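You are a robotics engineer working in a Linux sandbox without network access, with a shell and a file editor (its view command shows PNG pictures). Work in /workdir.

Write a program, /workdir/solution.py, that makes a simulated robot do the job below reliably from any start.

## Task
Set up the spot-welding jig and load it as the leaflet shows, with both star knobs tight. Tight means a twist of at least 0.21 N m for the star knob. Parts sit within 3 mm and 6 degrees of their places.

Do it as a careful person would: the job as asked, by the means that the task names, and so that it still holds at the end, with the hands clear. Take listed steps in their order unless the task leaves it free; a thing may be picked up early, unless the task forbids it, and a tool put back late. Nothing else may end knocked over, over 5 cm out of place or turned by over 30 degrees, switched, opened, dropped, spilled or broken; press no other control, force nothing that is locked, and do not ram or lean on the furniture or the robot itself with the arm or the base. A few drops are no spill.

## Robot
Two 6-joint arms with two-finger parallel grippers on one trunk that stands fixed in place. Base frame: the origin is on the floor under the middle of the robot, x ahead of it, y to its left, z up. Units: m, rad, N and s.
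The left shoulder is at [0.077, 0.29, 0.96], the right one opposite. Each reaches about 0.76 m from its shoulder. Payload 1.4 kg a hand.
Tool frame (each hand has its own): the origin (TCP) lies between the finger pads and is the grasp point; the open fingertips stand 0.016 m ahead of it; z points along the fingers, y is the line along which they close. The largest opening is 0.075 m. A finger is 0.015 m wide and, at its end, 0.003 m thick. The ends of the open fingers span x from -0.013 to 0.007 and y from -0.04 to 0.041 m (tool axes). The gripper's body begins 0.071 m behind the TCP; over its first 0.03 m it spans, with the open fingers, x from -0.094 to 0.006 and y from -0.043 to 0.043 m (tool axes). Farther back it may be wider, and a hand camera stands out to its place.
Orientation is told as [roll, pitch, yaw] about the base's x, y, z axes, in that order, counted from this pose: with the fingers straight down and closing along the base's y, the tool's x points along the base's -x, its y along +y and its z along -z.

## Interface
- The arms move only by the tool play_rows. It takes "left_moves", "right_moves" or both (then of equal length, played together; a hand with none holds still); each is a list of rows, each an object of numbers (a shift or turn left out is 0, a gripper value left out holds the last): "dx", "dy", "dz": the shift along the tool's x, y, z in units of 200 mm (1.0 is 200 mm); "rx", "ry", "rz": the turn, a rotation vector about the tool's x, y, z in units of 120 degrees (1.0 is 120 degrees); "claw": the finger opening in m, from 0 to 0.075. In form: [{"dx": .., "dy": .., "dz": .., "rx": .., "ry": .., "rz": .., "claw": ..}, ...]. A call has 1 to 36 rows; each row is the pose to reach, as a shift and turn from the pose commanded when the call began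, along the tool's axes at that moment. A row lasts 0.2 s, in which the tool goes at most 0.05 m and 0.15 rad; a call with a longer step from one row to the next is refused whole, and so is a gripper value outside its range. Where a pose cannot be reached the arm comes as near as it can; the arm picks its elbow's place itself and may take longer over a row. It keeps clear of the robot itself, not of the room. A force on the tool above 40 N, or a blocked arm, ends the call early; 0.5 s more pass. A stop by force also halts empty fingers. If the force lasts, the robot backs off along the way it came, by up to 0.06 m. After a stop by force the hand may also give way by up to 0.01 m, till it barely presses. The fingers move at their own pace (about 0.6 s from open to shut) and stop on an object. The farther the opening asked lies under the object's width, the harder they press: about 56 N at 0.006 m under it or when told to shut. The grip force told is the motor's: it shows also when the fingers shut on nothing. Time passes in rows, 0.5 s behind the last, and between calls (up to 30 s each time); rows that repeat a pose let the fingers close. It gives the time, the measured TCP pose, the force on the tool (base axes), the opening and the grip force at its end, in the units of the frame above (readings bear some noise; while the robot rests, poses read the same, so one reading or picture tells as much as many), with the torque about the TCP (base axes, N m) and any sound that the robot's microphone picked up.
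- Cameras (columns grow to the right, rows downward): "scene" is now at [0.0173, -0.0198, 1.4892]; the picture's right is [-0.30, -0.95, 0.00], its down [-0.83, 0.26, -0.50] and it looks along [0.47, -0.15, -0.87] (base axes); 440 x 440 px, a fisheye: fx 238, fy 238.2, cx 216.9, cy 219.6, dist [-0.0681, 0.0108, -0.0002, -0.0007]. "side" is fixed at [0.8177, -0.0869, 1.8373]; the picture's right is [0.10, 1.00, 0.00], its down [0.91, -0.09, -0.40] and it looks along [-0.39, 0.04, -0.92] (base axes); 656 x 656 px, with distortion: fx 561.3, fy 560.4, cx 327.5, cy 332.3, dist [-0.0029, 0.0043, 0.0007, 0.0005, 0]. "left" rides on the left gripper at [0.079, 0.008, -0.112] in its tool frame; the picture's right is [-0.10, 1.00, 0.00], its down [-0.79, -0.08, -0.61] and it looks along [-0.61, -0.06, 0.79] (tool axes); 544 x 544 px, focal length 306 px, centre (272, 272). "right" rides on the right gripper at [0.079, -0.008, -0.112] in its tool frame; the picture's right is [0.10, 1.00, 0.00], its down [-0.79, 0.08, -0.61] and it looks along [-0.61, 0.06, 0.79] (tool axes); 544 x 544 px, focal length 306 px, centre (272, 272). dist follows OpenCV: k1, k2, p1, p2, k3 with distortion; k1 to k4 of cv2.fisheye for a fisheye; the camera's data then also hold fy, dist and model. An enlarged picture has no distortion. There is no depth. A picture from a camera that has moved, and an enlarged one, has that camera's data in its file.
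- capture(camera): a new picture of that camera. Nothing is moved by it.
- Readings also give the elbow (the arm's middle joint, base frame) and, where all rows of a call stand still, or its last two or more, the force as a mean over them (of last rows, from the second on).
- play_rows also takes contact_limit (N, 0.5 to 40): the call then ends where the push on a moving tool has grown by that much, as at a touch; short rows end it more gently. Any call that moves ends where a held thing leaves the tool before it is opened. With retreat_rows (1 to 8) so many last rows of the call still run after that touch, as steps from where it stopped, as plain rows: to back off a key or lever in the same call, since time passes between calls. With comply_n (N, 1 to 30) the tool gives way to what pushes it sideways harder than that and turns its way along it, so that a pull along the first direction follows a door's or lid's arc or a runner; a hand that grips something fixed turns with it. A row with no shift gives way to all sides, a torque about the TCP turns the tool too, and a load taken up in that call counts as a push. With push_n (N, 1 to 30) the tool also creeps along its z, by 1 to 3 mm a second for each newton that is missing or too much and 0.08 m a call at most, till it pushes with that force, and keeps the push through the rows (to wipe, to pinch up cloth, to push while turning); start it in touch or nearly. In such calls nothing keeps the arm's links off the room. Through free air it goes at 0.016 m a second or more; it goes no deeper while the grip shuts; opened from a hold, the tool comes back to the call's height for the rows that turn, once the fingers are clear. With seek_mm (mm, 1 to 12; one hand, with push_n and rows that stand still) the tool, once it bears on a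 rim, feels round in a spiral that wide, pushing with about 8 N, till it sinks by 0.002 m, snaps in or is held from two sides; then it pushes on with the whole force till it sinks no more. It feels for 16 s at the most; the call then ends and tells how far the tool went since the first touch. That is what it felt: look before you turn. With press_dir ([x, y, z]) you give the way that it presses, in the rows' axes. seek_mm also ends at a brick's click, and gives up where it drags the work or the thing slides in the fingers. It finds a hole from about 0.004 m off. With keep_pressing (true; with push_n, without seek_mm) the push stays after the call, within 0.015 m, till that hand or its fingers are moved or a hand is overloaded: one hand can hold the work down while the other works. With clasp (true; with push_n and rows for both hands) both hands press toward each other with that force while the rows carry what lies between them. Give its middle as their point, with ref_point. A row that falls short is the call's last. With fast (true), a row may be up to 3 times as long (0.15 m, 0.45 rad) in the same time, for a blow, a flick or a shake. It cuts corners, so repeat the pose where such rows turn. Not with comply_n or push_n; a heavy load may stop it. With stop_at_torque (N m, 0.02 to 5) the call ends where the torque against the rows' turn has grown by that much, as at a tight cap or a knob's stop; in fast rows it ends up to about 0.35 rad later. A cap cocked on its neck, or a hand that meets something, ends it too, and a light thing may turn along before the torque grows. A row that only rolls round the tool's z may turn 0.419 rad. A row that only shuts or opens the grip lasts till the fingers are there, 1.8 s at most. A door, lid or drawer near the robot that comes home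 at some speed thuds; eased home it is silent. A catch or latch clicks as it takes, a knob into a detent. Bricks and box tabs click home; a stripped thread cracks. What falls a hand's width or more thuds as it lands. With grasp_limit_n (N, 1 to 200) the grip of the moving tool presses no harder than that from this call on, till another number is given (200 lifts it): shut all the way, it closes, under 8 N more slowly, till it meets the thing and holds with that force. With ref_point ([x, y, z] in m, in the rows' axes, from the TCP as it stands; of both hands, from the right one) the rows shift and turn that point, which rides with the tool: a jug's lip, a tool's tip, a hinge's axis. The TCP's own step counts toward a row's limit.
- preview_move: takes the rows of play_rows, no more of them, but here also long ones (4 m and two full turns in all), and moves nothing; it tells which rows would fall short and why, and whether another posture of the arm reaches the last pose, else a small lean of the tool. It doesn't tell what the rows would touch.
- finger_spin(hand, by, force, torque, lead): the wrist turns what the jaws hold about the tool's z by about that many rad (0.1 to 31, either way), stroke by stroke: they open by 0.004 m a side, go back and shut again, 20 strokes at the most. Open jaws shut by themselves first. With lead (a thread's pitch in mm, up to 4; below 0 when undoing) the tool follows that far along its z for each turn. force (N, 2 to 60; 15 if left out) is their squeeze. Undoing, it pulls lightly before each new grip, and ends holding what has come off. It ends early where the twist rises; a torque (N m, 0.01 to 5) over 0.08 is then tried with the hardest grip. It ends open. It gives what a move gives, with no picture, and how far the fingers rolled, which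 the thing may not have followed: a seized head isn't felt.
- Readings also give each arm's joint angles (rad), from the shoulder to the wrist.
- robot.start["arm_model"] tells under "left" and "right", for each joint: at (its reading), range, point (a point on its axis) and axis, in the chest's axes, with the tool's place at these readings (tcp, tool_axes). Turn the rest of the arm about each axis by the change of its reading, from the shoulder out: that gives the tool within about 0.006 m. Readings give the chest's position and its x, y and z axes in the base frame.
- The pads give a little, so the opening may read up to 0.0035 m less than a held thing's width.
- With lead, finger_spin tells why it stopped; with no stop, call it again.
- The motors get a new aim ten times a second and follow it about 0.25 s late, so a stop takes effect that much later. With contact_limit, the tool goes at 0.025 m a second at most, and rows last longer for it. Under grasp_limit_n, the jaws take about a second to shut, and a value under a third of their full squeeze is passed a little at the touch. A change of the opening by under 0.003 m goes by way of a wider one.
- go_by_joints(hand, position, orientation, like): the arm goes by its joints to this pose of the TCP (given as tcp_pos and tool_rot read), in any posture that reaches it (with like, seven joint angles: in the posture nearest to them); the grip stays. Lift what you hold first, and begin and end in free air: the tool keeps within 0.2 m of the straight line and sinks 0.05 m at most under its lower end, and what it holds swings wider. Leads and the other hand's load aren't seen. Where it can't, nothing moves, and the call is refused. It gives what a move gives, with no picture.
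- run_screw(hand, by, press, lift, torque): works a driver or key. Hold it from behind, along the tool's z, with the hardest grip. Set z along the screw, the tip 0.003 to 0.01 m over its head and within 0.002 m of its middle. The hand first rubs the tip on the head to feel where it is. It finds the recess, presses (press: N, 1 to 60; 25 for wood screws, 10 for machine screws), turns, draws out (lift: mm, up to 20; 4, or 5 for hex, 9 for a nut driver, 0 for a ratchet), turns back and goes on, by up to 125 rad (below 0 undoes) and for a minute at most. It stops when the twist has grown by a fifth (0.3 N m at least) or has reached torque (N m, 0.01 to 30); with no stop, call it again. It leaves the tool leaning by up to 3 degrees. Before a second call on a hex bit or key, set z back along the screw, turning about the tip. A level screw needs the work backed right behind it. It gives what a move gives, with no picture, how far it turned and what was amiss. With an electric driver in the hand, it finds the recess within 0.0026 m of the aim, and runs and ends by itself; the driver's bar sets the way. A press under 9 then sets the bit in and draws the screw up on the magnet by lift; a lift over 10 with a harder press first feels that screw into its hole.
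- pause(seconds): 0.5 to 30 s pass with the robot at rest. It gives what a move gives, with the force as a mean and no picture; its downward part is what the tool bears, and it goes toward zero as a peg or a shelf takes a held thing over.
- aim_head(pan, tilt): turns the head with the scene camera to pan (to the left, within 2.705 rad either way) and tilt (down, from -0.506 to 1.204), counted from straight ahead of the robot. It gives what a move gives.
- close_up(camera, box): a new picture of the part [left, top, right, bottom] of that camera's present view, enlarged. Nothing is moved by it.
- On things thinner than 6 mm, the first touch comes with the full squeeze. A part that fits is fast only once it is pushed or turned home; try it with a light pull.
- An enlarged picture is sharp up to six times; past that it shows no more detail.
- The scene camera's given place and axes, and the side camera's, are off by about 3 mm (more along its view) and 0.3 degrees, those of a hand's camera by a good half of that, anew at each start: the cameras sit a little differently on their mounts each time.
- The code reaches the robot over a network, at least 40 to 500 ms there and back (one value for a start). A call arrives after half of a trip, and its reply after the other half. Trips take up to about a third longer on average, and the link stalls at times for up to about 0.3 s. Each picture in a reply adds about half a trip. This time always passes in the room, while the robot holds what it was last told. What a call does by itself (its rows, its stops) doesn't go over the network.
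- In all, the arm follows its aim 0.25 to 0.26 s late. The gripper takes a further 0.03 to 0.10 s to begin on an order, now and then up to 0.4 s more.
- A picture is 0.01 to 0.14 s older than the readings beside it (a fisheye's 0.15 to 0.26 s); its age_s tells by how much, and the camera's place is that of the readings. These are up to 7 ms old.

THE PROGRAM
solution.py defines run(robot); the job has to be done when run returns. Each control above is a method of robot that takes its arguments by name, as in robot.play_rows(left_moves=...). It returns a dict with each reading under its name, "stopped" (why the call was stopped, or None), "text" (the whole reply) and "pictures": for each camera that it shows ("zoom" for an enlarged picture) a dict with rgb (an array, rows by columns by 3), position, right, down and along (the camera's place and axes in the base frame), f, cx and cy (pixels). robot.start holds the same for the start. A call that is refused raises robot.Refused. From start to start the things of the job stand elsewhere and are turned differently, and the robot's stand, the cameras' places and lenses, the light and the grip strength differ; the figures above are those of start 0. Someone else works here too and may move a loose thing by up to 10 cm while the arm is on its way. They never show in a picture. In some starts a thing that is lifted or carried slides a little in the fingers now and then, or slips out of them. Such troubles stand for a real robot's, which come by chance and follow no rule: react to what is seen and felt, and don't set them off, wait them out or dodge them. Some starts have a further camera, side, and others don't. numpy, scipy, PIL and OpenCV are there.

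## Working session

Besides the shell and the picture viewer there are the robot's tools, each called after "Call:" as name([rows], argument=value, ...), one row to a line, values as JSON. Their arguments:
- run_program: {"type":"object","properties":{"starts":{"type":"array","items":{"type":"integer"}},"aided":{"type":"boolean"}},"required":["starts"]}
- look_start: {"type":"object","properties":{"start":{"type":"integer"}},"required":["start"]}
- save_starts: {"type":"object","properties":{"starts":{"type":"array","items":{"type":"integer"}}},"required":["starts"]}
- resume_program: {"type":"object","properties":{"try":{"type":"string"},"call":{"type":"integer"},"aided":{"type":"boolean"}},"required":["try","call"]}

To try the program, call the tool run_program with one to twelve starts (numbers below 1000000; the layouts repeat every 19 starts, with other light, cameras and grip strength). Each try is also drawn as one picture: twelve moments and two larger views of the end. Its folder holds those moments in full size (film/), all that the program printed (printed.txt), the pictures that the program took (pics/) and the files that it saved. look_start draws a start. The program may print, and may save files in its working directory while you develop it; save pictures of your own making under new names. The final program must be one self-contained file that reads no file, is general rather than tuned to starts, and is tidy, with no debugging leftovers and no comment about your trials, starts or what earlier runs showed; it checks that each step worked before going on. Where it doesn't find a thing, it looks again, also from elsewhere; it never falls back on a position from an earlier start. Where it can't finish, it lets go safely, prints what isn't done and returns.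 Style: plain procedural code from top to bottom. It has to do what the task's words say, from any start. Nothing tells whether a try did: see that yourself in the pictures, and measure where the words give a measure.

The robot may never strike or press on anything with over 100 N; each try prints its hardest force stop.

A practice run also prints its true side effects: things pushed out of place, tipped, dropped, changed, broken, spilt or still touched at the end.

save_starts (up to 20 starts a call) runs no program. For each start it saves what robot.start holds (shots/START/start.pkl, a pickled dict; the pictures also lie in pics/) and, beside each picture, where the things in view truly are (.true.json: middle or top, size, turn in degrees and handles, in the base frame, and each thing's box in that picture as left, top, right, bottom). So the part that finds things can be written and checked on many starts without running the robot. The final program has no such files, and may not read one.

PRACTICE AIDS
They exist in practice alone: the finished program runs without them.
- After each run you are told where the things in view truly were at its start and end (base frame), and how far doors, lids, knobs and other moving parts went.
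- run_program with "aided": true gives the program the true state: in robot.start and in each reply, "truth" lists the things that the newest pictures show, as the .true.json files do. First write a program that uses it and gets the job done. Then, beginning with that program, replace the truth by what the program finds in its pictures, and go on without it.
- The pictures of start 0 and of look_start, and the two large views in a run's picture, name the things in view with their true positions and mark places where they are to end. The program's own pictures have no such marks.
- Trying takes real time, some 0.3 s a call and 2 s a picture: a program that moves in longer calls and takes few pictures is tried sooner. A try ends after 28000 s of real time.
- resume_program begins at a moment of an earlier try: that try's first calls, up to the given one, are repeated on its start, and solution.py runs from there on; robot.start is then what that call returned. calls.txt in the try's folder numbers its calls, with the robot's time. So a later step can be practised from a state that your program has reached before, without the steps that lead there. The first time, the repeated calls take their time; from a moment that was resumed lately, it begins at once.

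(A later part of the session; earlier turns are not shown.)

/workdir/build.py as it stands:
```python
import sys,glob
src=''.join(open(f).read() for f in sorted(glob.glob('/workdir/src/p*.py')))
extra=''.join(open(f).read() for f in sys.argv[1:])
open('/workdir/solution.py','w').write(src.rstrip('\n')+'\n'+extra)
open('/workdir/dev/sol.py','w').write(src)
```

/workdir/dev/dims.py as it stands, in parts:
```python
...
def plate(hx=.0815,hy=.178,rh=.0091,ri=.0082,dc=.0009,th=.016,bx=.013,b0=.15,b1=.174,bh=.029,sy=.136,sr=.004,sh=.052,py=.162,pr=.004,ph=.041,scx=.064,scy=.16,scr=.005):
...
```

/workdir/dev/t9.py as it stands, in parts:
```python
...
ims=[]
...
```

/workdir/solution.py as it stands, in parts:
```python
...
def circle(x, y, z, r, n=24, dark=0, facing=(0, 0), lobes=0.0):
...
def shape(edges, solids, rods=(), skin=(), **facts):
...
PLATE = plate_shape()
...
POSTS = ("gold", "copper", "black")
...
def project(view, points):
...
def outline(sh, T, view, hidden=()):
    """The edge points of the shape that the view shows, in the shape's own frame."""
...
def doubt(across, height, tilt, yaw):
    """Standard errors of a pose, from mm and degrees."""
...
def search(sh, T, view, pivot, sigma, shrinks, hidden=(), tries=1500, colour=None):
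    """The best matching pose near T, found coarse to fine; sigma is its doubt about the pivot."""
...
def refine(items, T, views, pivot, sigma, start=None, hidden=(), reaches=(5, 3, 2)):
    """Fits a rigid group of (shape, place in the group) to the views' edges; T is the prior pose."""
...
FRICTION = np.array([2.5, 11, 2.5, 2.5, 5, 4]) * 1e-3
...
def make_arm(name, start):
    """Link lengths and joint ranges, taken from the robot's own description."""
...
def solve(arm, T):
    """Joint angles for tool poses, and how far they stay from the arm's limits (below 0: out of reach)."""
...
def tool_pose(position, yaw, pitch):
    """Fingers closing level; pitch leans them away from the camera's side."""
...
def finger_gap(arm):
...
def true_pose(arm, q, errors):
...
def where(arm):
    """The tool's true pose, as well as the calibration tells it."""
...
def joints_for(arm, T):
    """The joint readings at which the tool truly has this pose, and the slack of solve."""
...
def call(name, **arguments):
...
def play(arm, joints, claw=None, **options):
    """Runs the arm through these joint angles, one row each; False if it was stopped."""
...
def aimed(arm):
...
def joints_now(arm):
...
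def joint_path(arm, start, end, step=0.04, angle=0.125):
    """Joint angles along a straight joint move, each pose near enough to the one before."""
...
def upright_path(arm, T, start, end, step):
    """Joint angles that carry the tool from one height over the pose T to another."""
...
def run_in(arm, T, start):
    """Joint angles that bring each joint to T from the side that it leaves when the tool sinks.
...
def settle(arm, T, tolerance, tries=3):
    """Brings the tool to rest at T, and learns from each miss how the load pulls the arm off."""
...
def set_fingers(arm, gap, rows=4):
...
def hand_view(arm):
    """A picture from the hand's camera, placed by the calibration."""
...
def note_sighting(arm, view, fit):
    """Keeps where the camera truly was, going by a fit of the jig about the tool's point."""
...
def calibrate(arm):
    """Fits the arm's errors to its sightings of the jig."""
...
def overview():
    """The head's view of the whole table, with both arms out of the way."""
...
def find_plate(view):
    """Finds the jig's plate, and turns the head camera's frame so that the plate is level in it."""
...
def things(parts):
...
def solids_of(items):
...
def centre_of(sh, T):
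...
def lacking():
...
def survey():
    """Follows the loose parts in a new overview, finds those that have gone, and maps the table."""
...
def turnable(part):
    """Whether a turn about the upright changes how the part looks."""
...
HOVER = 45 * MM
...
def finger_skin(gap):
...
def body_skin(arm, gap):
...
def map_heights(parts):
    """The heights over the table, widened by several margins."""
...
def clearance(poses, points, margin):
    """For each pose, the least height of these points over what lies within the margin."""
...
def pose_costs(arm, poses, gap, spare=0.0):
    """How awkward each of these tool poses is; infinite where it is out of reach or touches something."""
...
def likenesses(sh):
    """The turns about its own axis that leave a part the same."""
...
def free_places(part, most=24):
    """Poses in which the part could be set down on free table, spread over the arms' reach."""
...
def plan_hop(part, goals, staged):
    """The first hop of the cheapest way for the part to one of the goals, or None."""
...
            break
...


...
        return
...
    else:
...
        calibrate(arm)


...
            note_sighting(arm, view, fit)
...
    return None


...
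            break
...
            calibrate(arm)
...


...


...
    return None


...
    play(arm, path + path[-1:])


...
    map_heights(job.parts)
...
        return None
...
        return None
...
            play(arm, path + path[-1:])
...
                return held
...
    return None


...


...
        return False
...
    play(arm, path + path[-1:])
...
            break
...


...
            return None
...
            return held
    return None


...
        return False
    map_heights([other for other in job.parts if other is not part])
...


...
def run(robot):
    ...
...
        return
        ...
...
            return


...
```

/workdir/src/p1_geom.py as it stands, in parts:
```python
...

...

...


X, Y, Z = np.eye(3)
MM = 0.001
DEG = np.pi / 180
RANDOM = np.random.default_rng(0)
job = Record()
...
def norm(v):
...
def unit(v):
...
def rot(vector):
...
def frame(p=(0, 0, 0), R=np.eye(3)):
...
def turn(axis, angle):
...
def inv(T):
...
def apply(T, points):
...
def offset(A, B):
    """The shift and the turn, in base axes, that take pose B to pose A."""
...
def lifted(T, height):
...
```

```bash
cd /workdir && df -h . | tail -1
cat > src/p7_act.py <<'EOF'
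# ---------------------------------------------------------------- moving the arms over the table

def travel(arm, T, load=(), claw=None):
    """Goes up, across and down to T, at the least height at which the hand and its load pass freely."""
    gap = max(finger_gap(arm), claw or 0)
    points = np.vstack([body_skin(arm, gap), finger_skin(gap)[::3], np.reshape(load, (-1, 3))])
    ends, ways = np.array([where(arm), T]), []
    inward = unit((arm.base - ends[:, :3, 3]) * (1, 1, 0))
    for pull, height in [(pull, height) for pull in (0, 0.06, 0.12) for height in (0.1, 0.125, 0.15, 0.19, 0.24)]:
        rise = frame(np.maximum(job.table + height - ends[:, 2, 3], 0)[:, None] * Z)
        corners = joints_for(arm, np.vstack([rise @ ends, frame(pull * inward) @ rise @ ends]))[0][[0, 2, 3, 1]]
        corners = corners.clip(arm.limits[:, 0] + 0.02, arm.limits[:, 1] - 0.02) + arm.sag
        poses = true_pose(arm, np.vstack([np.linspace(a, b, 30) for a, b in zip(corners, corners[1:])]) - arm.sag, arm.errors)
        ways.append((10 * (clearance(poses, points, 10) < 0.01).sum() + (clearance(poses, points, 20) < 0.02).sum(), corners))
        if ways[-1][0] == 0:
            break
    corners = min(ways, key=lambda way: way[0])[1]
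    path = joint_path(arm, aimed(arm), corners[0], 0.025) + [corners[0]]
    for a, b in zip(corners, corners[1:]):
        path += joint_path(arm, a, b) if norm(a - b) > 0 else []
    path += [corners[-1]] + joint_path(arm, corners[-1], joints_for(arm, T)[0] + arm.sag, 0.02)
    return play(arm, path + path[-1:], claw)


def park(arm):
    """Swings the arm aside, out of the head's view and the other arm's way."""
    if arm.parked:
        return
    a = 85 * DEG * arm.side
    T = tool_pose(arm.base * (1, 1, 0) + (0.21 * np.cos(a), 0.21 * np.sin(a), 0.99), a, 0.0)
    if job.heights:
        travel(arm, T)
    else:
        play(arm, joint_path(arm, aimed(arm), solve(arm, T)[0]))
    arm.parked = norm(offset(where(arm), T)[:3]) < 0.05
    if arm.sightings:
        calibrate(arm)


def sight_jig(arm, view, load=()):
    """The jig's pose as the hand's camera sees it, or None."""
    pins = [part for part in job.parts if part.seated and part.kind in POSTS]
    others = [part for part in job.parts if part not in pins and part is not job.held]
    hidden = solids_of(things(others)[1:] + list(load))
    items = [(sh, inv(job.plate) @ T) for sh, T in things(pins)]
    wrist, rough = frame(apply(view.tool, -arm.tcp)), len(arm.sightings) < 2
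    for wide in (1, 1, 1.5) if rough else (0.15, 0.4):
        start = search(PLATE, job.plate, view, wrist, doubt(12, 10, 2.5, 2.5) * wide, (10, 7, 5, 3, 2)[0 if wide > 0.3 else 3:],
                       hidden + solids_of(things(pins)[1:]), 4000 if rough else 600)[0]
        fit = refine(items, job.plate, [view], frame(view.tool[:3, 3]), doubt(12, 10, 2.5, 2.5) * wide, start, hidden)
        if fit.share > 0.7 and fit.count > 60:
            note_sighting(arm, view, fit)
            return fit.T
    return None


def learn_arm(arm):
    """Calibrates an arm by looking at the plate from several postures."""
    spread = RANDOM.uniform((-0.3, -0.4, 0.13, -2.3, -0.5), (0.15, 0.4, 0.2, 2.3, 0.8), (6000, 5))
    poses = tool_pose(job.plate[:3, 3] + spread[:, :3], spread[:, 3], spread[:, 4])
    q, slack = solve(arm, poses)
    seen = apply(inv(poses @ arm.mount), apply(job.plate, PLATE.edges[::20, :3]))
    u, v = seen[..., 0] / np.abs(seen[..., 2]), seen[..., 1] / np.abs(seen[..., 2])
    shown = ((np.abs(u) < 0.8) & (v > -0.8) & (v < -0.1) & (seen[..., 2] > 0) & (seen[..., 2] < 0.36)).mean(1)
    good = (slack > 0.15) & (shown > 0.4) & (poses[:, 0, 3] > 0.25)
    good[good] = clearance(poses[good], np.vstack([body_skin(arm, 0.075), finger_skin(0.075)]) * 1.25, 20) > 0.035
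    poses, q, novelty = poses[good], q[good] * (2, 2, 1, 1, 1.5, 0.7), shown[good]
    for _ in range(9):
        if len(arm.sightings) >= 5 or not good.any():
            break
        i = novelty.argmax()
        novelty = np.minimum(norm(q - q[i]), novelty if arm.sightings else np.inf)
        if travel(arm, poses[i], claw=0.075) and sight_jig(arm, hand_view(arm)) is not None:
            calibrate(arm)
    return len(arm.sightings) >= 3


# ---------------------------------------------------------------- taking and setting down a part

def look_at(part, view, sigma, hidden):
    """Fits a part in a hand's view, in all of its six freedoms; None if it isn't there."""
    pivot = frame(centre_of(part.shape, part.T))
    start = search(part.shape, part.T, view, pivot, sigma, (5, 3, 2), hidden, 800)[0]
    fit = refine([(part.shape, np.eye(4))], part.T, [view], pivot, sigma, start, hidden)
    return fit.T if fit.share > 0.62 and fit.count > 25 else None


def scenery(part):
    return solids_of(things([other for other in job.parts if other is not part]))


def in_hand(arm, part, held, view):
    """The part's pose in the tool's frame, fitted near the pose held; None if it is gone."""
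    for slide in (1, 3):
        sigma = np.array([2 * slide * MM, 1.2 * MM, 2 * slide * MM, 0.8 * DEG, 3 * slide * DEG, 0.8 * DEG])
        T = view.tool @ held
        start = search(part.shape, T, view, view.tool, sigma, (6, 4, 2), (), 800)[0]
        fit = refine([(part.shape, np.eye(4))], T, [view], view.tool, sigma, start)
        if fit.share > 0.7 and fit.count > 25:
            return inv(view.tool) @ fit.T
    return None


def gripping(arm, grasp):
    return grasp.width - 6 * MM < finger_gap(arm) < grasp.width + 5 * MM


def let_go(arm, gap):
    """Stops pressing, opens the fingers and rises clear of the part."""
    arm.sag, arm.lead, job.held = np.zeros(6), np.zeros(6), None
    play(arm, joint_path(arm, aimed(arm), joints_now(arm), 0.01))
    set_fingers(arm, gap)
    T = where(arm)
    arm.lead = -FRICTION * np.sign(joints_for(arm, T)[0] - joints_for(arm, lifted(T, 3 * MM))[0])
    path = upright_path(arm, T, 0, 0.015, 0.005) + upright_path(arm, T, 0.015, HOVER, 0.015)
    play(arm, path + path[-1:])


def take(hop):
    """Grips the part and lifts it; gives its pose in the tool's frame, or None."""
    part, pick, arm = hop.part, hop.pick, hop.pick.arm
    part.T = T = pick.T
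    map_heights(job.parts)
    if not travel(arm, lifted(T @ pick.G, HOVER), claw=pick.gap):
        return None
    T = look_at(part, hand_view(arm), doubt(4, 2, 0.4, 2.5 if turnable(part) else 0), scenery(part))
    if T is None or norm(offset(T, part.T)[:2]) > 12 * MM:
        return None
    tool = T @ pick.G
    path = run_in(arm, lifted(tool, 30 * MM), aimed(arm)) + upright_path(arm, tool, 30 * MM, 1 * MM, 4 * MM)
    if play(arm, path + path[-1:]) and offset(where(arm), tool)[2] < 6 * MM:
        if norm(offset(where(arm), tool)[:3]) > 2.5 * MM:
            settle(arm, tool, 2 * MM, 2)
        set_fingers(arm, 0, 5)
        if gripping(arm, pick.grasp):
            job.held, tool = part, where(arm)
            path = upright_path(arm, tool, 0, 0.02, 0.005) + upright_path(arm, tool, 0.02, HOVER + 5 * MM, 0.01)
            play(arm, path + path[-1:])
            held = in_hand(arm, part, inv(pick.grasp.G), hand_view(arm))
            if held is not None and gripping(arm, pick.grasp):
                return held
            play(arm, upright_path(arm, tool, HOVER, 2 * MM, 0.008))
    let_go(arm, pick.gap)
    return None


def best_put(arm, part, held, places, gap):
    """Of these places and their likenesses, the one that the part as it is held can best be put to."""
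    poses = (places[:, None] @ likenesses(part.shape)).reshape(-1, 4, 4)
    cost = pose_costs(arm, lifted(poses @ inv(held), 2 * MM), gap, -0.015)
    return poses[cost.argmin()] if np.isfinite(cost).any() else None


def press_home(arm, tool, depth):
    """Lowers the part over its pins or into its hole, feeling around if it doesn't go down."""
    if not settle(arm, lifted(tool, depth + 4 * MM), 0.9 * MM):
        return False
    path = upright_path(arm, tool, depth + 4 * MM, max(depth - 5 * MM, 0), 1.5 * MM)
    path += upright_path(arm, tool, max(depth - 5 * MM, 0), -3 * MM, 3 * MM)
    play(arm, path + path[-1:])
    for radius in (2.5, 4, 5.5) if depth > 5 * MM else ():
        left = offset(where(arm), tool)[2]
        if left < 2.5 * MM:
            break
        a = np.linspace(0, 4 * np.pi, 25)[1:]
        around = np.c_[np.cos(a) * 1.3, np.sin(a), 0 * a] @ rot(Z * joints_now(arm)[0]).T * radius * MM
        shifts = np.vstack([around, (0, 0, 0)]) + Z * (left - 7 * MM)
        play(arm, list(joints_for(arm, frame(shifts) @ tool)[0] + arm.sag) + upright_path(arm, tool, left - 7 * MM, -3 * MM, 3 * MM))
    return offset(where(arm), tool)[2] < 2.5 * MM


def put(hop, held, goal, depth):
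    """Carries the part to the goal and sets it there, still in the grip; gives the pose held, or None."""
    arm, part = hop.pick.arm, hop.part
    travel(arm, lifted(goal @ inv(held), HOVER), apply(held, part.shape.edges[::3, :3]))
    target = goal
    for _ in range(5):
        tool = target @ inv(held)
        settle(arm, lifted(tool, depth + 14 * MM), 2.5 * MM, 2)
        view = hand_view(arm)
        held = in_hand(arm, part, held, view)
        if held is None or not gripping(arm, hop.pick.grasp):
            return None
        jig = sight_jig(arm, view, [(part.shape, view.tool @ held)]) if depth else None
        target = target if jig is None else jig @ inv(job.plate) @ goal
        change = offset(target @ inv(held), tool)
        if norm(change[:3]) < 4 * MM and norm(change[3:]) < 2.5 * DEG and press_home(arm, target @ inv(held), depth):
            return held
    return None


def slot(x, y, z, yaw=0):
    return frame(np.array((x, y, z)) * MM) @ turn(Z, yaw * DEG)


# The leaflet's steps: kind of part, its places on the plate, and how deep it goes over its guide.
STEPS = [("gold", [slot(x, y, -14) for x in (-50, 50) for y in (-50, 50)], 14 * MM),
         ("copper", [slot(0, y, -14) for y in (-50, 50)], 14 * MM),
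         ("black", [slot(0, y, -14) for y in (-100, 100)], 14 * MM),
         ("panel", [slot(0, 0, 28)], 14 * MM),
         ("channel", [slot(0, y, 29.2) for y in (-50, 50)], 13 * MM),
         ("strap", [slot(0, 133 * s, 29.2, 90 * s) for s in (-1, 1)], 22.5 * MM),
         ("knob", [slot(0, 136 * s, 50) for s in (-1, 1)], 2 * MM)]


def screw_down(hop, held):
    return True


def carry_out(hop, goals, depth):
    """Makes one hop; True if the part is then seated on the jig."""
    arm, part = hop.pick.arm, hop.part
    held = take(hop)
    if held is None:
        return False
    map_heights([other for other in job.parts if other is not part])
    goal = best_put(arm, part, held, hop.put.T[None], hop.put.gap)
    final = hop.goal is not None and goal is not None
    if goal is None:
        goal = best_put(arm, part, held, np.vstack([free_places(part), part.T[None]]), hop.put.gap)
    goal = part.T if goal is None else goal
    held = put(hop, held, goal, depth * final)
    if held is not None and final and part.kind == "knob":
        screw_down(hop, held)
    let_go(arm, hop.put.gap)
    part.T = goal
    if held is not None and final:
        view = hand_view(arm)
        T = look_at(part, view, doubt(1.5, 3, 1.5, 1.5 if turnable(part) else 0), scenery(part))
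        part.seated = T is not None and norm(offset(T, goal)[:3]) < 4 * MM
    map_heights(job.parts)
    return part.seated


def do_step(kind, slots, depth):
    goals = [job.plate @ place for place in slots]
    for _ in range(6 * len(slots) + 4):
        loose = [part for part in job.parts if part.kind == kind and not part.seated]
        hops = [hop for hop in (plan_hop(part, np.array(goals), False) for part in loose) if hop]
        if min([hop.cost for hop in hops] + [np.inf]) > 5:
            hops = [hop for hop in (plan_hop(part, np.array(goals), True) for part in loose) if hop]
        if hops:
            hop = min(hops, key=lambda hop: hop.cost)
            map_heights(job.parts)
            if learn_arm(hop.pick.arm) and carry_out(hop, goals, depth):
                goals.pop(hop.goal)
        survey()
        if not goals:
            return True
    return False


def run(robot):
    job.robot, job.reply = robot, robot.start
    job.parts, job.held, job.heights, job.levelling = [], None, {}, np.eye(4)
    job.arms = [make_arm(name, robot.start) for name in ("left", "right")]
    call("aim_head", pan=0.0, tilt=1.035)
    if not find_plate(overview()):
        print("Nothing is done: the jig's plate was not found.")
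        return
    survey()
    for kind, slots, depth in STEPS:
        if not do_step(kind, slots, depth):
            print("Not done from this step on:", kind)
            return
EOF
python3 - <<'EOF'
p='/workdir/src/p1_geom.py'; s=open(p).read()
s=s.replace("from types import SimpleNamespace as Record\n\n","").replace("X, Y, Z = np.eye(3)",'''
class Record:
    """A plain bag of named values."""

    def __init__(self, **values):
        vars(self).update(values)


X, Y, Z = np.eye(3)''')
open(p,'w').write(s)
EOF
cat > dev/debug.py <<'EOF'


import os as _os, time as _tm, pickle as _pk, traceback as _tb
np.set_printoptions(precision=2,suppress=True,linewidth=200)
_D=Record(n=0,pics=0,t0=_tm.time(),depth=0,k=0,fit=None,calls=[])
_os.makedirs('dbg',exist_ok=True)
def _log(*a):
    with open('log.txt','a') as f: f.write('%4d %5.0f '%(_D.n,job.reply.get('time',0))+' '*_D.depth+' '.join(str(x) for x in a)+'\n')
def _mm(d): return (d*np.r_[[1000]*3,[57.3]*3][:len(d)]).round(1)
def _draw(view,items,tag,hidden=()):
    img=view.rgb[:,:,::-1].astype(np.uint8).copy(); sc=2 if view.size[0]<600 else 1
    img=cv2.resize(img,None,fx=sc,fy=sc,interpolation=cv2.INTER_CUBIC)
    for sh,T in items:
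        e=outline(sh,T,view,hidden)
        for p in ((project(view,apply(T,e[:,:3]))+.5)*sc-.5 if len(e) else ()): cv2.circle(img,(int(p[0]*16),int(p[1]*16)),10,(0,255,0),-1,cv2.LINE_AA,4)
    _D.k+=1; cv2.imwrite('dbg/%04d_%03d_%s.jpg'%(_D.n,_D.k,tag),img,[cv2.IMWRITE_JPEG_QUALITY,80])
def _wrap(name,after=None,before=None,nest=True):
    if name not in globals(): return
    f=globals()[name]
    def g(*a,**k):
        if before: before(*a,**k)
        _D.depth+=nest
        try: r=f(*a,**k)
        finally: _D.depth-=nest
        if after: after(r,*a,**k)
        return r
    globals()[name]=g
def _call(r,name,**k):
    _D.n+=1
    if r.get('stopped'): _log('STOP',name,r['stopped'])
    tx=r.get('text',''); extra=[l for l in tx.split('\n') if any(w in l.lower() for w in('sound','heard','thud','click','crack','short','slip'))]
    if extra: _log('TEXT',' | '.join(extra)[:300])
    _D.calls.append((_D.n,name,k,{a:b for a,b in r.items() if a!='pictures'},{c:{a:b for a,b in p.items() if a!='rgb'} for c,p in r.get('pictures',{}).items()}))
_wrap('call',_call,nest=False)
def _ref(r,items,T,views,pivot,sigma,start=None,hidden=(),**k): _D.fit=r; _D.items=items; _D.hidden=hidden
_wrap('refine',_ref,nest=False)
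def _fs(): return 'share %.2f n %d'%(_D.fit.share,_D.fit.count)
def _sj(r,arm,view,load=()):
    P=frame(view.tool[:3,3]); _log('jig',arm.name,None if r is None else _mm(offset(r@inv(job.plate)@P,P)),_fs())
    _draw(view,[(sh,_D.fit.T@p) for sh,p in _D.items],'jig',_D.hidden)
_wrap('sight_jig',_sj)
def _la(r,part,view,*a):
    _log('look',part.kind,None if r is None else _mm(offset(r,part.T)),_fs()); _draw(view,[(part.shape,_D.fit.T)],'look',_D.hidden)
_wrap('look_at',_la)
def _ih(r,arm,part,held,view):
    _log('inhand',None if r is None else _mm(offset(r,held)),_fs(),'gap %.1f'%(finger_gap(arm)*1000)); _draw(view,[(part.shape,_D.fit.T)],'hand')
_wrap('in_hand',_ih)
_wrap('settle',lambda r,arm,T,*a:_log('settle',_mm(offset(where(arm),T)),'sag',(arm.sag*1000).round()))
_wrap('press_home',lambda r,arm,T,*a:_log('home',r,_mm(offset(where(arm),T)),'F',job.reply[arm.name+'_force']))
_wrap('set_fingers',lambda r,arm,g,*a:_log('fingers',round(g*1000),'->',round(finger_gap(arm)*1000,1),job.reply[arm.name+'_finger_force']))
def _desc(c):
    T=c.T@c.G; return '%s %s yaw%d p%d s%d'%(c.arm.name,T[:3,3].round(3),round(np.arctan2(-T[0,1],T[1,1])/DEG),round(np.arctan2(-T[2,0],-T[2,2])/DEG),round(np.arcsin(T[2,1])/DEG))
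def _co(hop,*a):
    _log('HOP',hop.part.kind,_desc(hop.pick),'->',_desc(hop.put),'goal',hop.goal,'cost %.1f'%hop.cost,'w %.0f'%(hop.pick.grasp.width*1000),'real %.0f'%(_tm.time()-_D.t0))
_wrap('carry_out',lambda r,*a:_log('RESULT',r),_co)
def _ov(r): _D.view=r
_wrap('overview',_ov)
def _sv(r):
    _log('survey lack',lacking(),' '.join('%s%s%.2f'%(q.kind[:3],'_' if q.T[2,2]<.5 else ':',q.rating) for q in job.parts if not q.seated and q.rating<.9))
    _draw(_D.view,things(job.parts),'survey')
    st={k:v for k,v in vars(job).items() if k not in('robot','reply','heights','top','strange','parts','arms')}
    st['parts']=[{k:v for k,v in vars(q).items() if k!='shape'} for q in job.parts]; st['arms']=[dict(vars(a)) for a in job.arms]
    st['top']=np.packbits(job.top); st['strange']=cv2.imencode('.png',(job.strange*500).astype(np.uint8))[1]
    _pk.dump(st,open('dbg/state_%04d.pkl'%_D.n,'wb'))
_wrap('survey',_sv)
_run=run
def run(robot):
    try: _run(robot)
    except Exception: _log(_tb.format_exc()); raise
    finally: _log('END real %.0f'%(_tm.time()-_D.t0)); _pk.dump(_D.calls,open('calls.pkl','wb'))
EOF
cat > dev/only.py <<'EOF'
STEPS=STEPS[:1]
EOF
python3 build.py dev/debug.py dev/only.py; python3 -c "import ast;ast.parse(open('/workdir/solution.py').read())"; python3 -m pyflakes solution.py 2>&1 | head
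```

```text
/dev/vda        252G  2.1G   80G   3% /
python3.13: No module named pyflakes
```

Call:
run_program(starts=[3,9], aided=true)

```text
start 3: the program ran to its end; ended at 281 s after 201 calls; force stops 0; side effects: none; picture: runs/009_start3/film.png
truly, at the start (base frame, m): locating post middle [0.429, 0.409, 0.768], turned -23.0 degrees; locating post middle [0.292, 0.349, 0.768], turned 57.0 degrees; locating post middle [0.611, 0.288, 0.768], turned -102.0 degrees; locating post middle [0.59, 0.204, 0.768], turned 126.0 degrees; rest post middle [0.335, 0.188, 0.761], turned -155.0 degrees; rest post middle [0.368, 0.363, 0.761], turned 31.0 degrees; backing post middle [0.413, 0.191, 0.761], turned 33.0 degrees; backing post middle [0.405, 0.489, 0.761], turned -121.0 degrees; ribbed panel middle [0.359, -0.375, 0.75], turned 92.0 degrees; steel channel middle [0.472, -0.273, 0.751], turned 178.0 degrees; clamp strap middle [0.319, 0.016, 0.746], turned 98.0 degrees; steel channel middle [0.594, -0.324, 0.751], turned -41.0 degrees; clamp strap middle [0.314, -0.163, 0.746], turned -122.0 degrees; star knob middle [0.545, 0.454, 0.749], turned -154.0 degrees; star knob middle [0.478, 0.408, 0.749], turned 179.0 degrees; blue post holder middle [0.44, 0.275, 0.749], turned -90.0 degrees
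truly, at the end (base frame, m): locating post middle [0.41, -0.05, 0.772], turned 82.0 degrees; locating post middle [0.41, 0.05, 0.772], turned 87.0 degrees; locating post middle [0.531, 0.206, 0.753], turned -80.0 degrees; locating post middle [0.51, 0.05, 0.772], turned 96.0 degrees; rest post middle [0.335, 0.188, 0.761], turned -155.0 degrees; rest post middle [0.368, 0.363, 0.761], turned 31.0 degrees; backing post middle [0.413, 0.191, 0.761], turned 33.0 degrees; backing post middle [0.405, 0.489, 0.761], turned -121.0 degrees; ribbed panel middle [0.359, -0.375, 0.75], turned 92.0 degrees; steel channel middle [0.472, -0.273, 0.751], turned 178.0 degrees; clamp strap middle [0.319, 0.016, 0.746], turned 98.0 degrees; steel channel middle [0.594, -0.324, 0.751], turned -41.0 degrees; clamp strap middle [0.314, -0.163, 0.746], turned -122.0 degrees; star knob middle [0.545, 0.454, 0.749], turned -154.0 degrees; star knob middle [0.478, 0.408, 0.749], turned 179.0 degrees
Not done from this step on: gold

start 9: the program ran to its end; ended at 225 s after 110 calls; force stops 0; side effects: none; picture: runs/009_start9/film.png
truly, at the start (base frame, m): locating post middle [0.3, 0.347, 0.768], turned -101.0 degrees; locating post middle [0.62, 0.131, 0.768], turned 54.0 degrees; locating post middle [0.655, 0.302, 0.768], turned 10.0 degrees; locating post middle [0.325, 0.583, 0.768], turned -150.0 degrees; rest post middle [0.563, 0.482, 0.761], turned -53.0 degrees; rest post middle [0.551, 0.539, 0.761], turned -64.0 degrees; backing post middle [0.265, 0.234, 0.761], turned 5.0 degrees; backing post middle [0.368, 0.509, 0.761], turned 3.0 degrees; ribbed panel middle [0.368, -0.31, 0.75], turned -103.0 degrees; steel channel middle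 [0.575, -0.077, 0.751], turned -27.0 degrees; clamp strap middle [0.334, 0.251, 0.746], turned -96.0 degrees; steel channel middle [0.599, -0.223, 0.751], turned 143.0 degrees; clamp strap middle [0.309, 0.061, 0.746], turned -67.0 degrees; star knob middle [0.612, 0.234, 0.749], turned 38.0 degrees; star knob middle [0.579, 0.302, 0.749], turned 4.0 degrees; blue post holder middle [0.44, 0.375, 0.749], turned -90.0 degrees
truly, at the end (base frame, m): locating post middle [0.41, 0.05, 0.772], turned 123.0 degrees; locating post middle [0.51, 0.15, 0.772], turned -172.0 degrees; locating post middle [0.51, 0.05, 0.772], turned 25.0 degrees; locating post middle [0.41, 0.15, 0.772], turned 150.0 degrees; rest post middle [0.563, 0.482, 0.761], turned -53.0 degrees; rest post middle [0.551, 0.539, 0.761], turned -64.0 degrees; backing post middle [0.265, 0.234, 0.761], turned 5.0 degrees; backing post middle [0.368, 0.509, 0.761], turned 3.0 degrees; ribbed panel middle [0.368, -0.31, 0.75], turned -103.0 degrees; steel channel middle [0.575, -0.077, 0.751], turned -27.0 degrees; clamp strap middle [0.334, 0.251, 0.746], turned -96.0 degrees; steel channel middle [0.599, -0.223, 0.751], turned 143.0 degrees; clamp strap middle [0.309, 0.061, 0.746], turned -67.0 degrees; star knob middle [0.612, 0.234, 0.749], turned 38.0 degrees; star knob middle [0.579, 0.302, 0.749], turned 4.0 degrees
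```

```bash
cd /workdir; ls; wc -l src/*.py dev/*.py
```

```text
build.py
dev
lst.py
mont.py
pics
runs
shots
solution.py
src
start0
v
    90 src/p1_geom.py
   148 src/p2_shapes.py
   184 src/p3_vision.py
   217 src/p4_arm.py
   237 src/p5_survey.py
   167 src/p6_plan.py
   265 src/p7_act.py
    33 dev/base0.py
    31 dev/cal1.py
    34 dev/cal2.py
     8 dev/dbg.py
    70 dev/debug.py
    87 dev/dims.py
   134 dev/eng.py
    36 dev/exp1.py
    37 dev/exp2.py
    18 dev/fr1.py
    32 dev/kin0.py
    12 dev/lg.py
    21 dev/m1.py
     1 dev/only.py
     9 dev/plot.py
    25 dev/proxy.py
     8 dev/room.py
    14 dev/shp.py
  1308 dev/sol.py
     9 dev/t1.py
     8 dev/t10.py
    15 dev/t11.py
    40 dev/t12.py
    22 dev/t2.py
    21 dev/t3.py
    42 dev/t4.py
    14 dev/t5.py
    20 dev/t6.py
    20 dev/t7.py
    27 dev/t8.py
    14 dev/t9.py
    20 dev/tt.py
    11 dev/util.py
  3509 total
```

```bash
cd /workdir; cat src/p1_geom.py src/p2_shapes.py
```

```text
"""Sets up the spot-welding jig and loads it as its leaflet shows.

The head camera finds the jig and the loose parts by fitting their known edges. Each arm is
calibrated on the jig's plate. A part goes to its place in one or more hops (it is set down
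and taken anew where one grasp or one arm cannot do it), guided by the hand's camera.
Lengths are in m, angles in rad; a pose is a 4 x 4 matrix in the base frame.
"""
import cv2
import numpy as np
from scipy.spatial import ConvexHull
from scipy.spatial.transform import Rotation


class Record:
    """A plain bag of named values."""

    def __init__(self, **values):
        vars(self).update(values)


X, Y, Z = np.eye(3)
MM = 0.001
DEG = np.pi / 180
RANDOM = np.random.default_rng(0)
job = Record()


# ---------------------------------------------------------------- poses

def norm(v):
    return np.linalg.norm(v, axis=-1)


def unit(v):
    return v / (norm(v)[..., None] + 1e-12)


def rot(vector):
    return Rotation.from_rotvec(vector).as_matrix()


def rotvec(R):
    return Rotation.from_matrix(R).as_rotvec()


def frame(p=(0, 0, 0), R=np.eye(3)):
    p, R = np.asarray(p, float), np.asarray(R, float)
    T = np.zeros(np.broadcast_shapes(p.shape[:-1], R.shape[:-2]) + (4, 4))
    T[..., :3, :3], T[..., :3, 3], T[..., 3, 3] = R, p, 1
    return T


def turn(axis, angle):
    angle = np.asarray(angle, float)
    return frame(R=rot(angle.reshape(-1, 1) * axis).reshape(angle.shape + (3, 3)))


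def inv(T):
    R = np.swapaxes(T[..., :3, :3], -1, -2)
    return frame(-(R @ T[..., :3, 3:])[..., 0], R)


def apply(T, points):
    return np.asarray(points) @ np.swapaxes(T[..., :3, :3], -1, -2) + (
        T[:3, 3] if T.ndim == 2 else T[..., None, :3, 3])


def nudge(d):
    d = np.asarray(d, float)
    return frame(d[..., :3], rot(d[..., 3:]))


def offset(A, B):
    """The shift and the turn, in base axes, that take pose B to pose A."""
    R = A[..., :3, :3] @ np.swapaxes(B[..., :3, :3], -1, -2)
    return np.concatenate([A[..., :3, 3] - B[..., :3, 3], rotvec(R)], -1)


def lifted(T, height):
    return frame(Z * height) @ T


def heading(T):
    return np.arctan2(T[1, 0], T[0, 0])


def wrapped(angle, period=2 * np.pi):
    return (angle + period / 2) % period - period / 2


# ---------------------------------------------------------------- the things' shapes
# An edge is a set of rows: point, direction, dark side (0 if unknown) and the side from which
# it shows (0 if from any). Solids are convex and hide what lies behind them. Rods are upright
# cylinders, whose outline depends on the view. All of these are given in mm.

def line(a, b, step=3, facing=(0, 0, 0)):
    a, b = np.array(a, float), np.array(b, float)
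    n = max(2, int(norm(b - a) / step))
    points = a + (b - a) * (np.arange(n)[:, None] + 0.5) / n
    return np.c_[points, np.tile(np.r_[unit(b - a), 0, facing], (n, 1))]


def circle(x, y, z, r, n=24, dark=0, facing=(0, 0), lobes=0.0):
    a = (np.arange(n) + 0.5) * 2 * np.pi / n
    out, along = np.c_[np.cos(a), np.sin(a), 0 * a], np.c_[-np.sin(a), np.cos(a), 0 * a]
    radius = (r + lobes * np.cos(6 * a))[:, None]
    along = unit(along * radius - out * 6 * lobes * np.sin(6 * a)[:, None])
    side = np.cross(along, Z) * facing[0] + Z * facing[1]
    return np.c_[(x, y, z) + out * radius, along, np.full(n, dark), side]


def rectangle(x0, x1, y0, y1, z, corner=0, step=3):
    return np.vstack([line((x0 + corner, y, z), (x1 - corner, y, z), step) for y in (y0, y1)]
                     + [line((x, y0 + corner, z), (x, y1 - corner, z), step) for x in (x0, x1)])


def box(x0, x1, y0, y1, z0, z1):
    return np.array([(x, y, z) for x in (x0, x1) for y in (y0, y1) for z in (z0, z1)], float)


def drum(x, y, rings, n=16):
    a = np.arange(n) * 2 * np.pi / n
    return np.vstack([np.c_[x + r * np.cos(a), y + r * np.sin(a), np.full(n, z)] for r, z in rings])


def patch(xs, ys, zs):
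    return np.stack(np.meshgrid(xs, ys, zs), -1).reshape(-1, 3).astype(float)


def planes(points):
    return np.unique(ConvexHull(points).equations.round(5), axis=0)


def shape(edges, solids, rods=(), skin=(), **facts):
    edges = np.vstack(edges)
    edges[:, :3] *= MM
    return Record(edges=edges, hulls=[s * MM for s in solids], solids=[planes(s * MM) for s in solids],
                  corners=np.vstack(solids) * MM, rods=rods, skin=np.reshape(skin, (-1, 3)) * MM, **facts)


def post_shape(pin):
    edges = [circle(0, 0, 42, 11.6, 32), circle(0, 0, 41.1, 12.5, 32, facing=(1, 1)),
             circle(0, 0, 14.2, 12.5, 32), circle(0, 0, 1.3, 8)]
    solids = [drum(0, 0, [(12.5, 14), (12.5, 41.1), (11.6, 42)], 24), drum(0, 0, [(8, 0), (8, 14)])]
    rods = [(0, 0, 12.5, 15, 40), (0, 0, 8, 1, 14)]
    if pin:
        edges.append(circle(0, 0, 42, 4, 12))
        solids.append(drum(0, 0, [(4, 42), (4, 48), (1.3, 56)], 12))
        rods.append((0, 0, 4, 42, 48))
    skin = drum(0, 0, [(4, 0), (8, 6), (12.5, 21), (12.5, 28), (12.5, 35), (8, 42)], 12)
    return shape(edges, solids, rods, skin, width=25 * MM, middle=26 * MM, turns=0)


def knob_shape():
    edges = [circle(0, 0, 18, 15, 60, lobes=1.3), circle(0, 0, 17.1, 15.85, 60, facing=(1, 1), lobes=1.3),
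             circle(0, 0, 7.3, 15.85, 60, facing=(1, 0), lobes=1.3), circle(0, 0, 18, 4.1, 20, dark=1)]
    solids = [drum(0, 0, [(15.8, 7.3), (15.8, 16.5)], 12), drum(0, 0, [(9, 0), (9, 7.3)], 12)]
    return shape(edges, solids, (), drum(0, 0, [(7, 18), (12, 18)], 12),
                 width=32 * MM, middle=10 * MM, turns=6)


def strap_shape():
    edges = [rectangle(-41, 41, -13, 13, z, corner=4) for z in (0.3, 11.7)]
    for x in (3, 29):
        edges += [circle(x, 0, 12, 5.4, dark=1), circle(x, 0, 11.15, 4.55, dark=1, facing=(-1, 1))]
    skin = np.vstack([patch(np.linspace(-36, 36, 9), (-9, 9), 12), patch((-33, -23, -13, 16), 0, 12)])
    return shape(edges, [box(-41, 41, -13, 13, 0, 11.2)], (), skin, width=26 * MM, middle=6 * MM, turns=1)


def channel_shape():
    edges, solids = [], [box(-62, 62, -17.4, 17.4, 0, 1)]
    for s in (-1, 1):
        edges += [circle(50 * s, 0, 1, 4.8), line((62 * s, -17, 0.8), (62 * s, 17, 0.8)),
                  line((-62, 17.3 * s, 21.6), (62, 17.3 * s, 21.6), 4),
                  line((-62, 17.4 * s, 0), (62, 17.4 * s, 0), 4, facing=Y * s),
                  line((-62, 16.3 * s, 1.2), (62, 16.3 * s, 1.2), 8, facing=-Y * s)]
        edges += [line((x, 17.2 * s, 0), (x, 17.2 * s, 21.6)) for x in (-62, 62)]
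        solids.append(box(-62, 62, 16.4 * s, 17.4 * s, 0, 21.6))
    skin = np.vstack([patch(np.linspace(-40, 40, 7), (-10, 0, 10), 1.2), patch((-57, 57), (-11, 11), 1.2),
                      patch(np.linspace(-54, 54, 7), (-16.3, 16.3), 14)])
    return shape(edges, solids, (), skin, width=35 * MM, middle=7 * MM, turns=2)


def panel_shape():
    edges = [circle(x, y, 1, 4.8) for x in (-50, 50) for y in (-50, 50)]
    for s in (-1, 1):
        edges += [line((-64, y * s, z), (64, y * s, z), 5) for y, z in ((115.9, 0.8), (12.8, 19.3), (13.1, 1.2))]
        edges.append(line((64 * s, -13, 19.3), (64 * s, 13, 19.3)))
        for x in (-64, 64):
            edges += [line((x, 13 * s, 0.8), (x, 116 * s, 0.8), 5), line((x, 12.9 * s, 1), (x, 12.9 * s, 19))]
    solids = [box(-64, 64, -116, 116, 0, 1), box(-64, 64, -12.9, 12.9, 0, 19.3)]
    skin = np.vstack([patch((-57, -30, 0, 30, 57), (-108, -80, -35, 35, 80, 108), 1.2), patch((-50, 0, 50), 0, 19.3)])
    return shape(edges, solids, (), skin, width=26 * MM, middle=3 * MM, turns=2)


def holder_shape():
    edges = [rectangle(-105, 105, -50, 50, z, corner=8, step=6) for z in (0, 18)]
    skin = patch(np.linspace(-98, 98, 5), (-44, 0, 44), 18)
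    return shape(edges, [box(-105, 105, -50, 50, 0, 18)], (), skin, middle=9 * MM, turns=2)


def plate_shape():
    edges = [rectangle(-81.8, 81.8, -177.8, 177.8, 0, corner=8, step=6)]
    edges += [circle(x, y, 0, 4.95, 12, dark=1) for x in (-64, 64) for y in (-160, 160)]
    for x, y, _ in patch((-50, 0, 50), (-100, -50, 0, 50, 100), 0):
        edges += [circle(x, y, 0, 9.08, 20, dark=1), circle(x, y, -1, 8.12, 20, dark=1, facing=(-1, 1))]
    solids, rods = [box(-82, 82, -178, 178, -18, -1)], []
    for s in (-1, 1):
        y0, y1 = sorted((150 * s, 174 * s))
        edges += [rectangle(-13.4, 13.4, y0, y1, z, corner=1) for z in (0, 29.2)]
        edges += [line((x, y, 0), (x, y, 29.2)) for x in (-13.4, 13.4) for y in (y0, y1)]
        edges += [circle(0, 136 * s, 51.6, 3.1, 12), circle(0, 162 * s, 40.8, 2.1, 8)]
        solids += [box(-13.4, 13.4, y0, y1, 0, 29.2), drum(0, 136 * s, [(3.9, 0), (3.9, 50.8), (3.1, 51.6)], 12),
                   drum(0, 162 * s, [(4, 29), (4, 38.8), (2.1, 40.8)], 12)]
        rods += [(0, 136 * s, 3.9, 0, 50), (0, 162 * s, 4.05, 29.2, 38)]
    return shape(edges, solids, rods)


def finger_points(gap, side):
    """Corners of one finger in the tool's frame, in mm."""
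    points = np.array([(-3, 0, 16.5), (6, 0, 16.5), (-3, 3, 16.5), (6, 3, 16.5), (8, 0, 0), (8, 6, 0),
                       (-65, 0, -70), (9, 0, -70), (-65, 28, -70), (9, 28, -70)], float)
    return (points + Y * gap / MM / 2) * (1, side, 1)


def gripper_solids(gap):
    hulls = [box(-100, 8, -90, 90, -200, -69), finger_points(gap, 1), finger_points(gap, -1)]
    return [planes(points * MM) for points in hulls]


PLATE = plate_shape()
PLATE_THICKNESS = 18 * MM
SHAPES = {"gold": post_shape(True), "copper": post_shape(False), "black": post_shape(False),
          "panel": panel_shape(), "channel": channel_shape(), "strap": strap_shape(),
          "knob": knob_shape(), "holder": holder_shape()}
POSTS = ("gold", "copper", "black")
```

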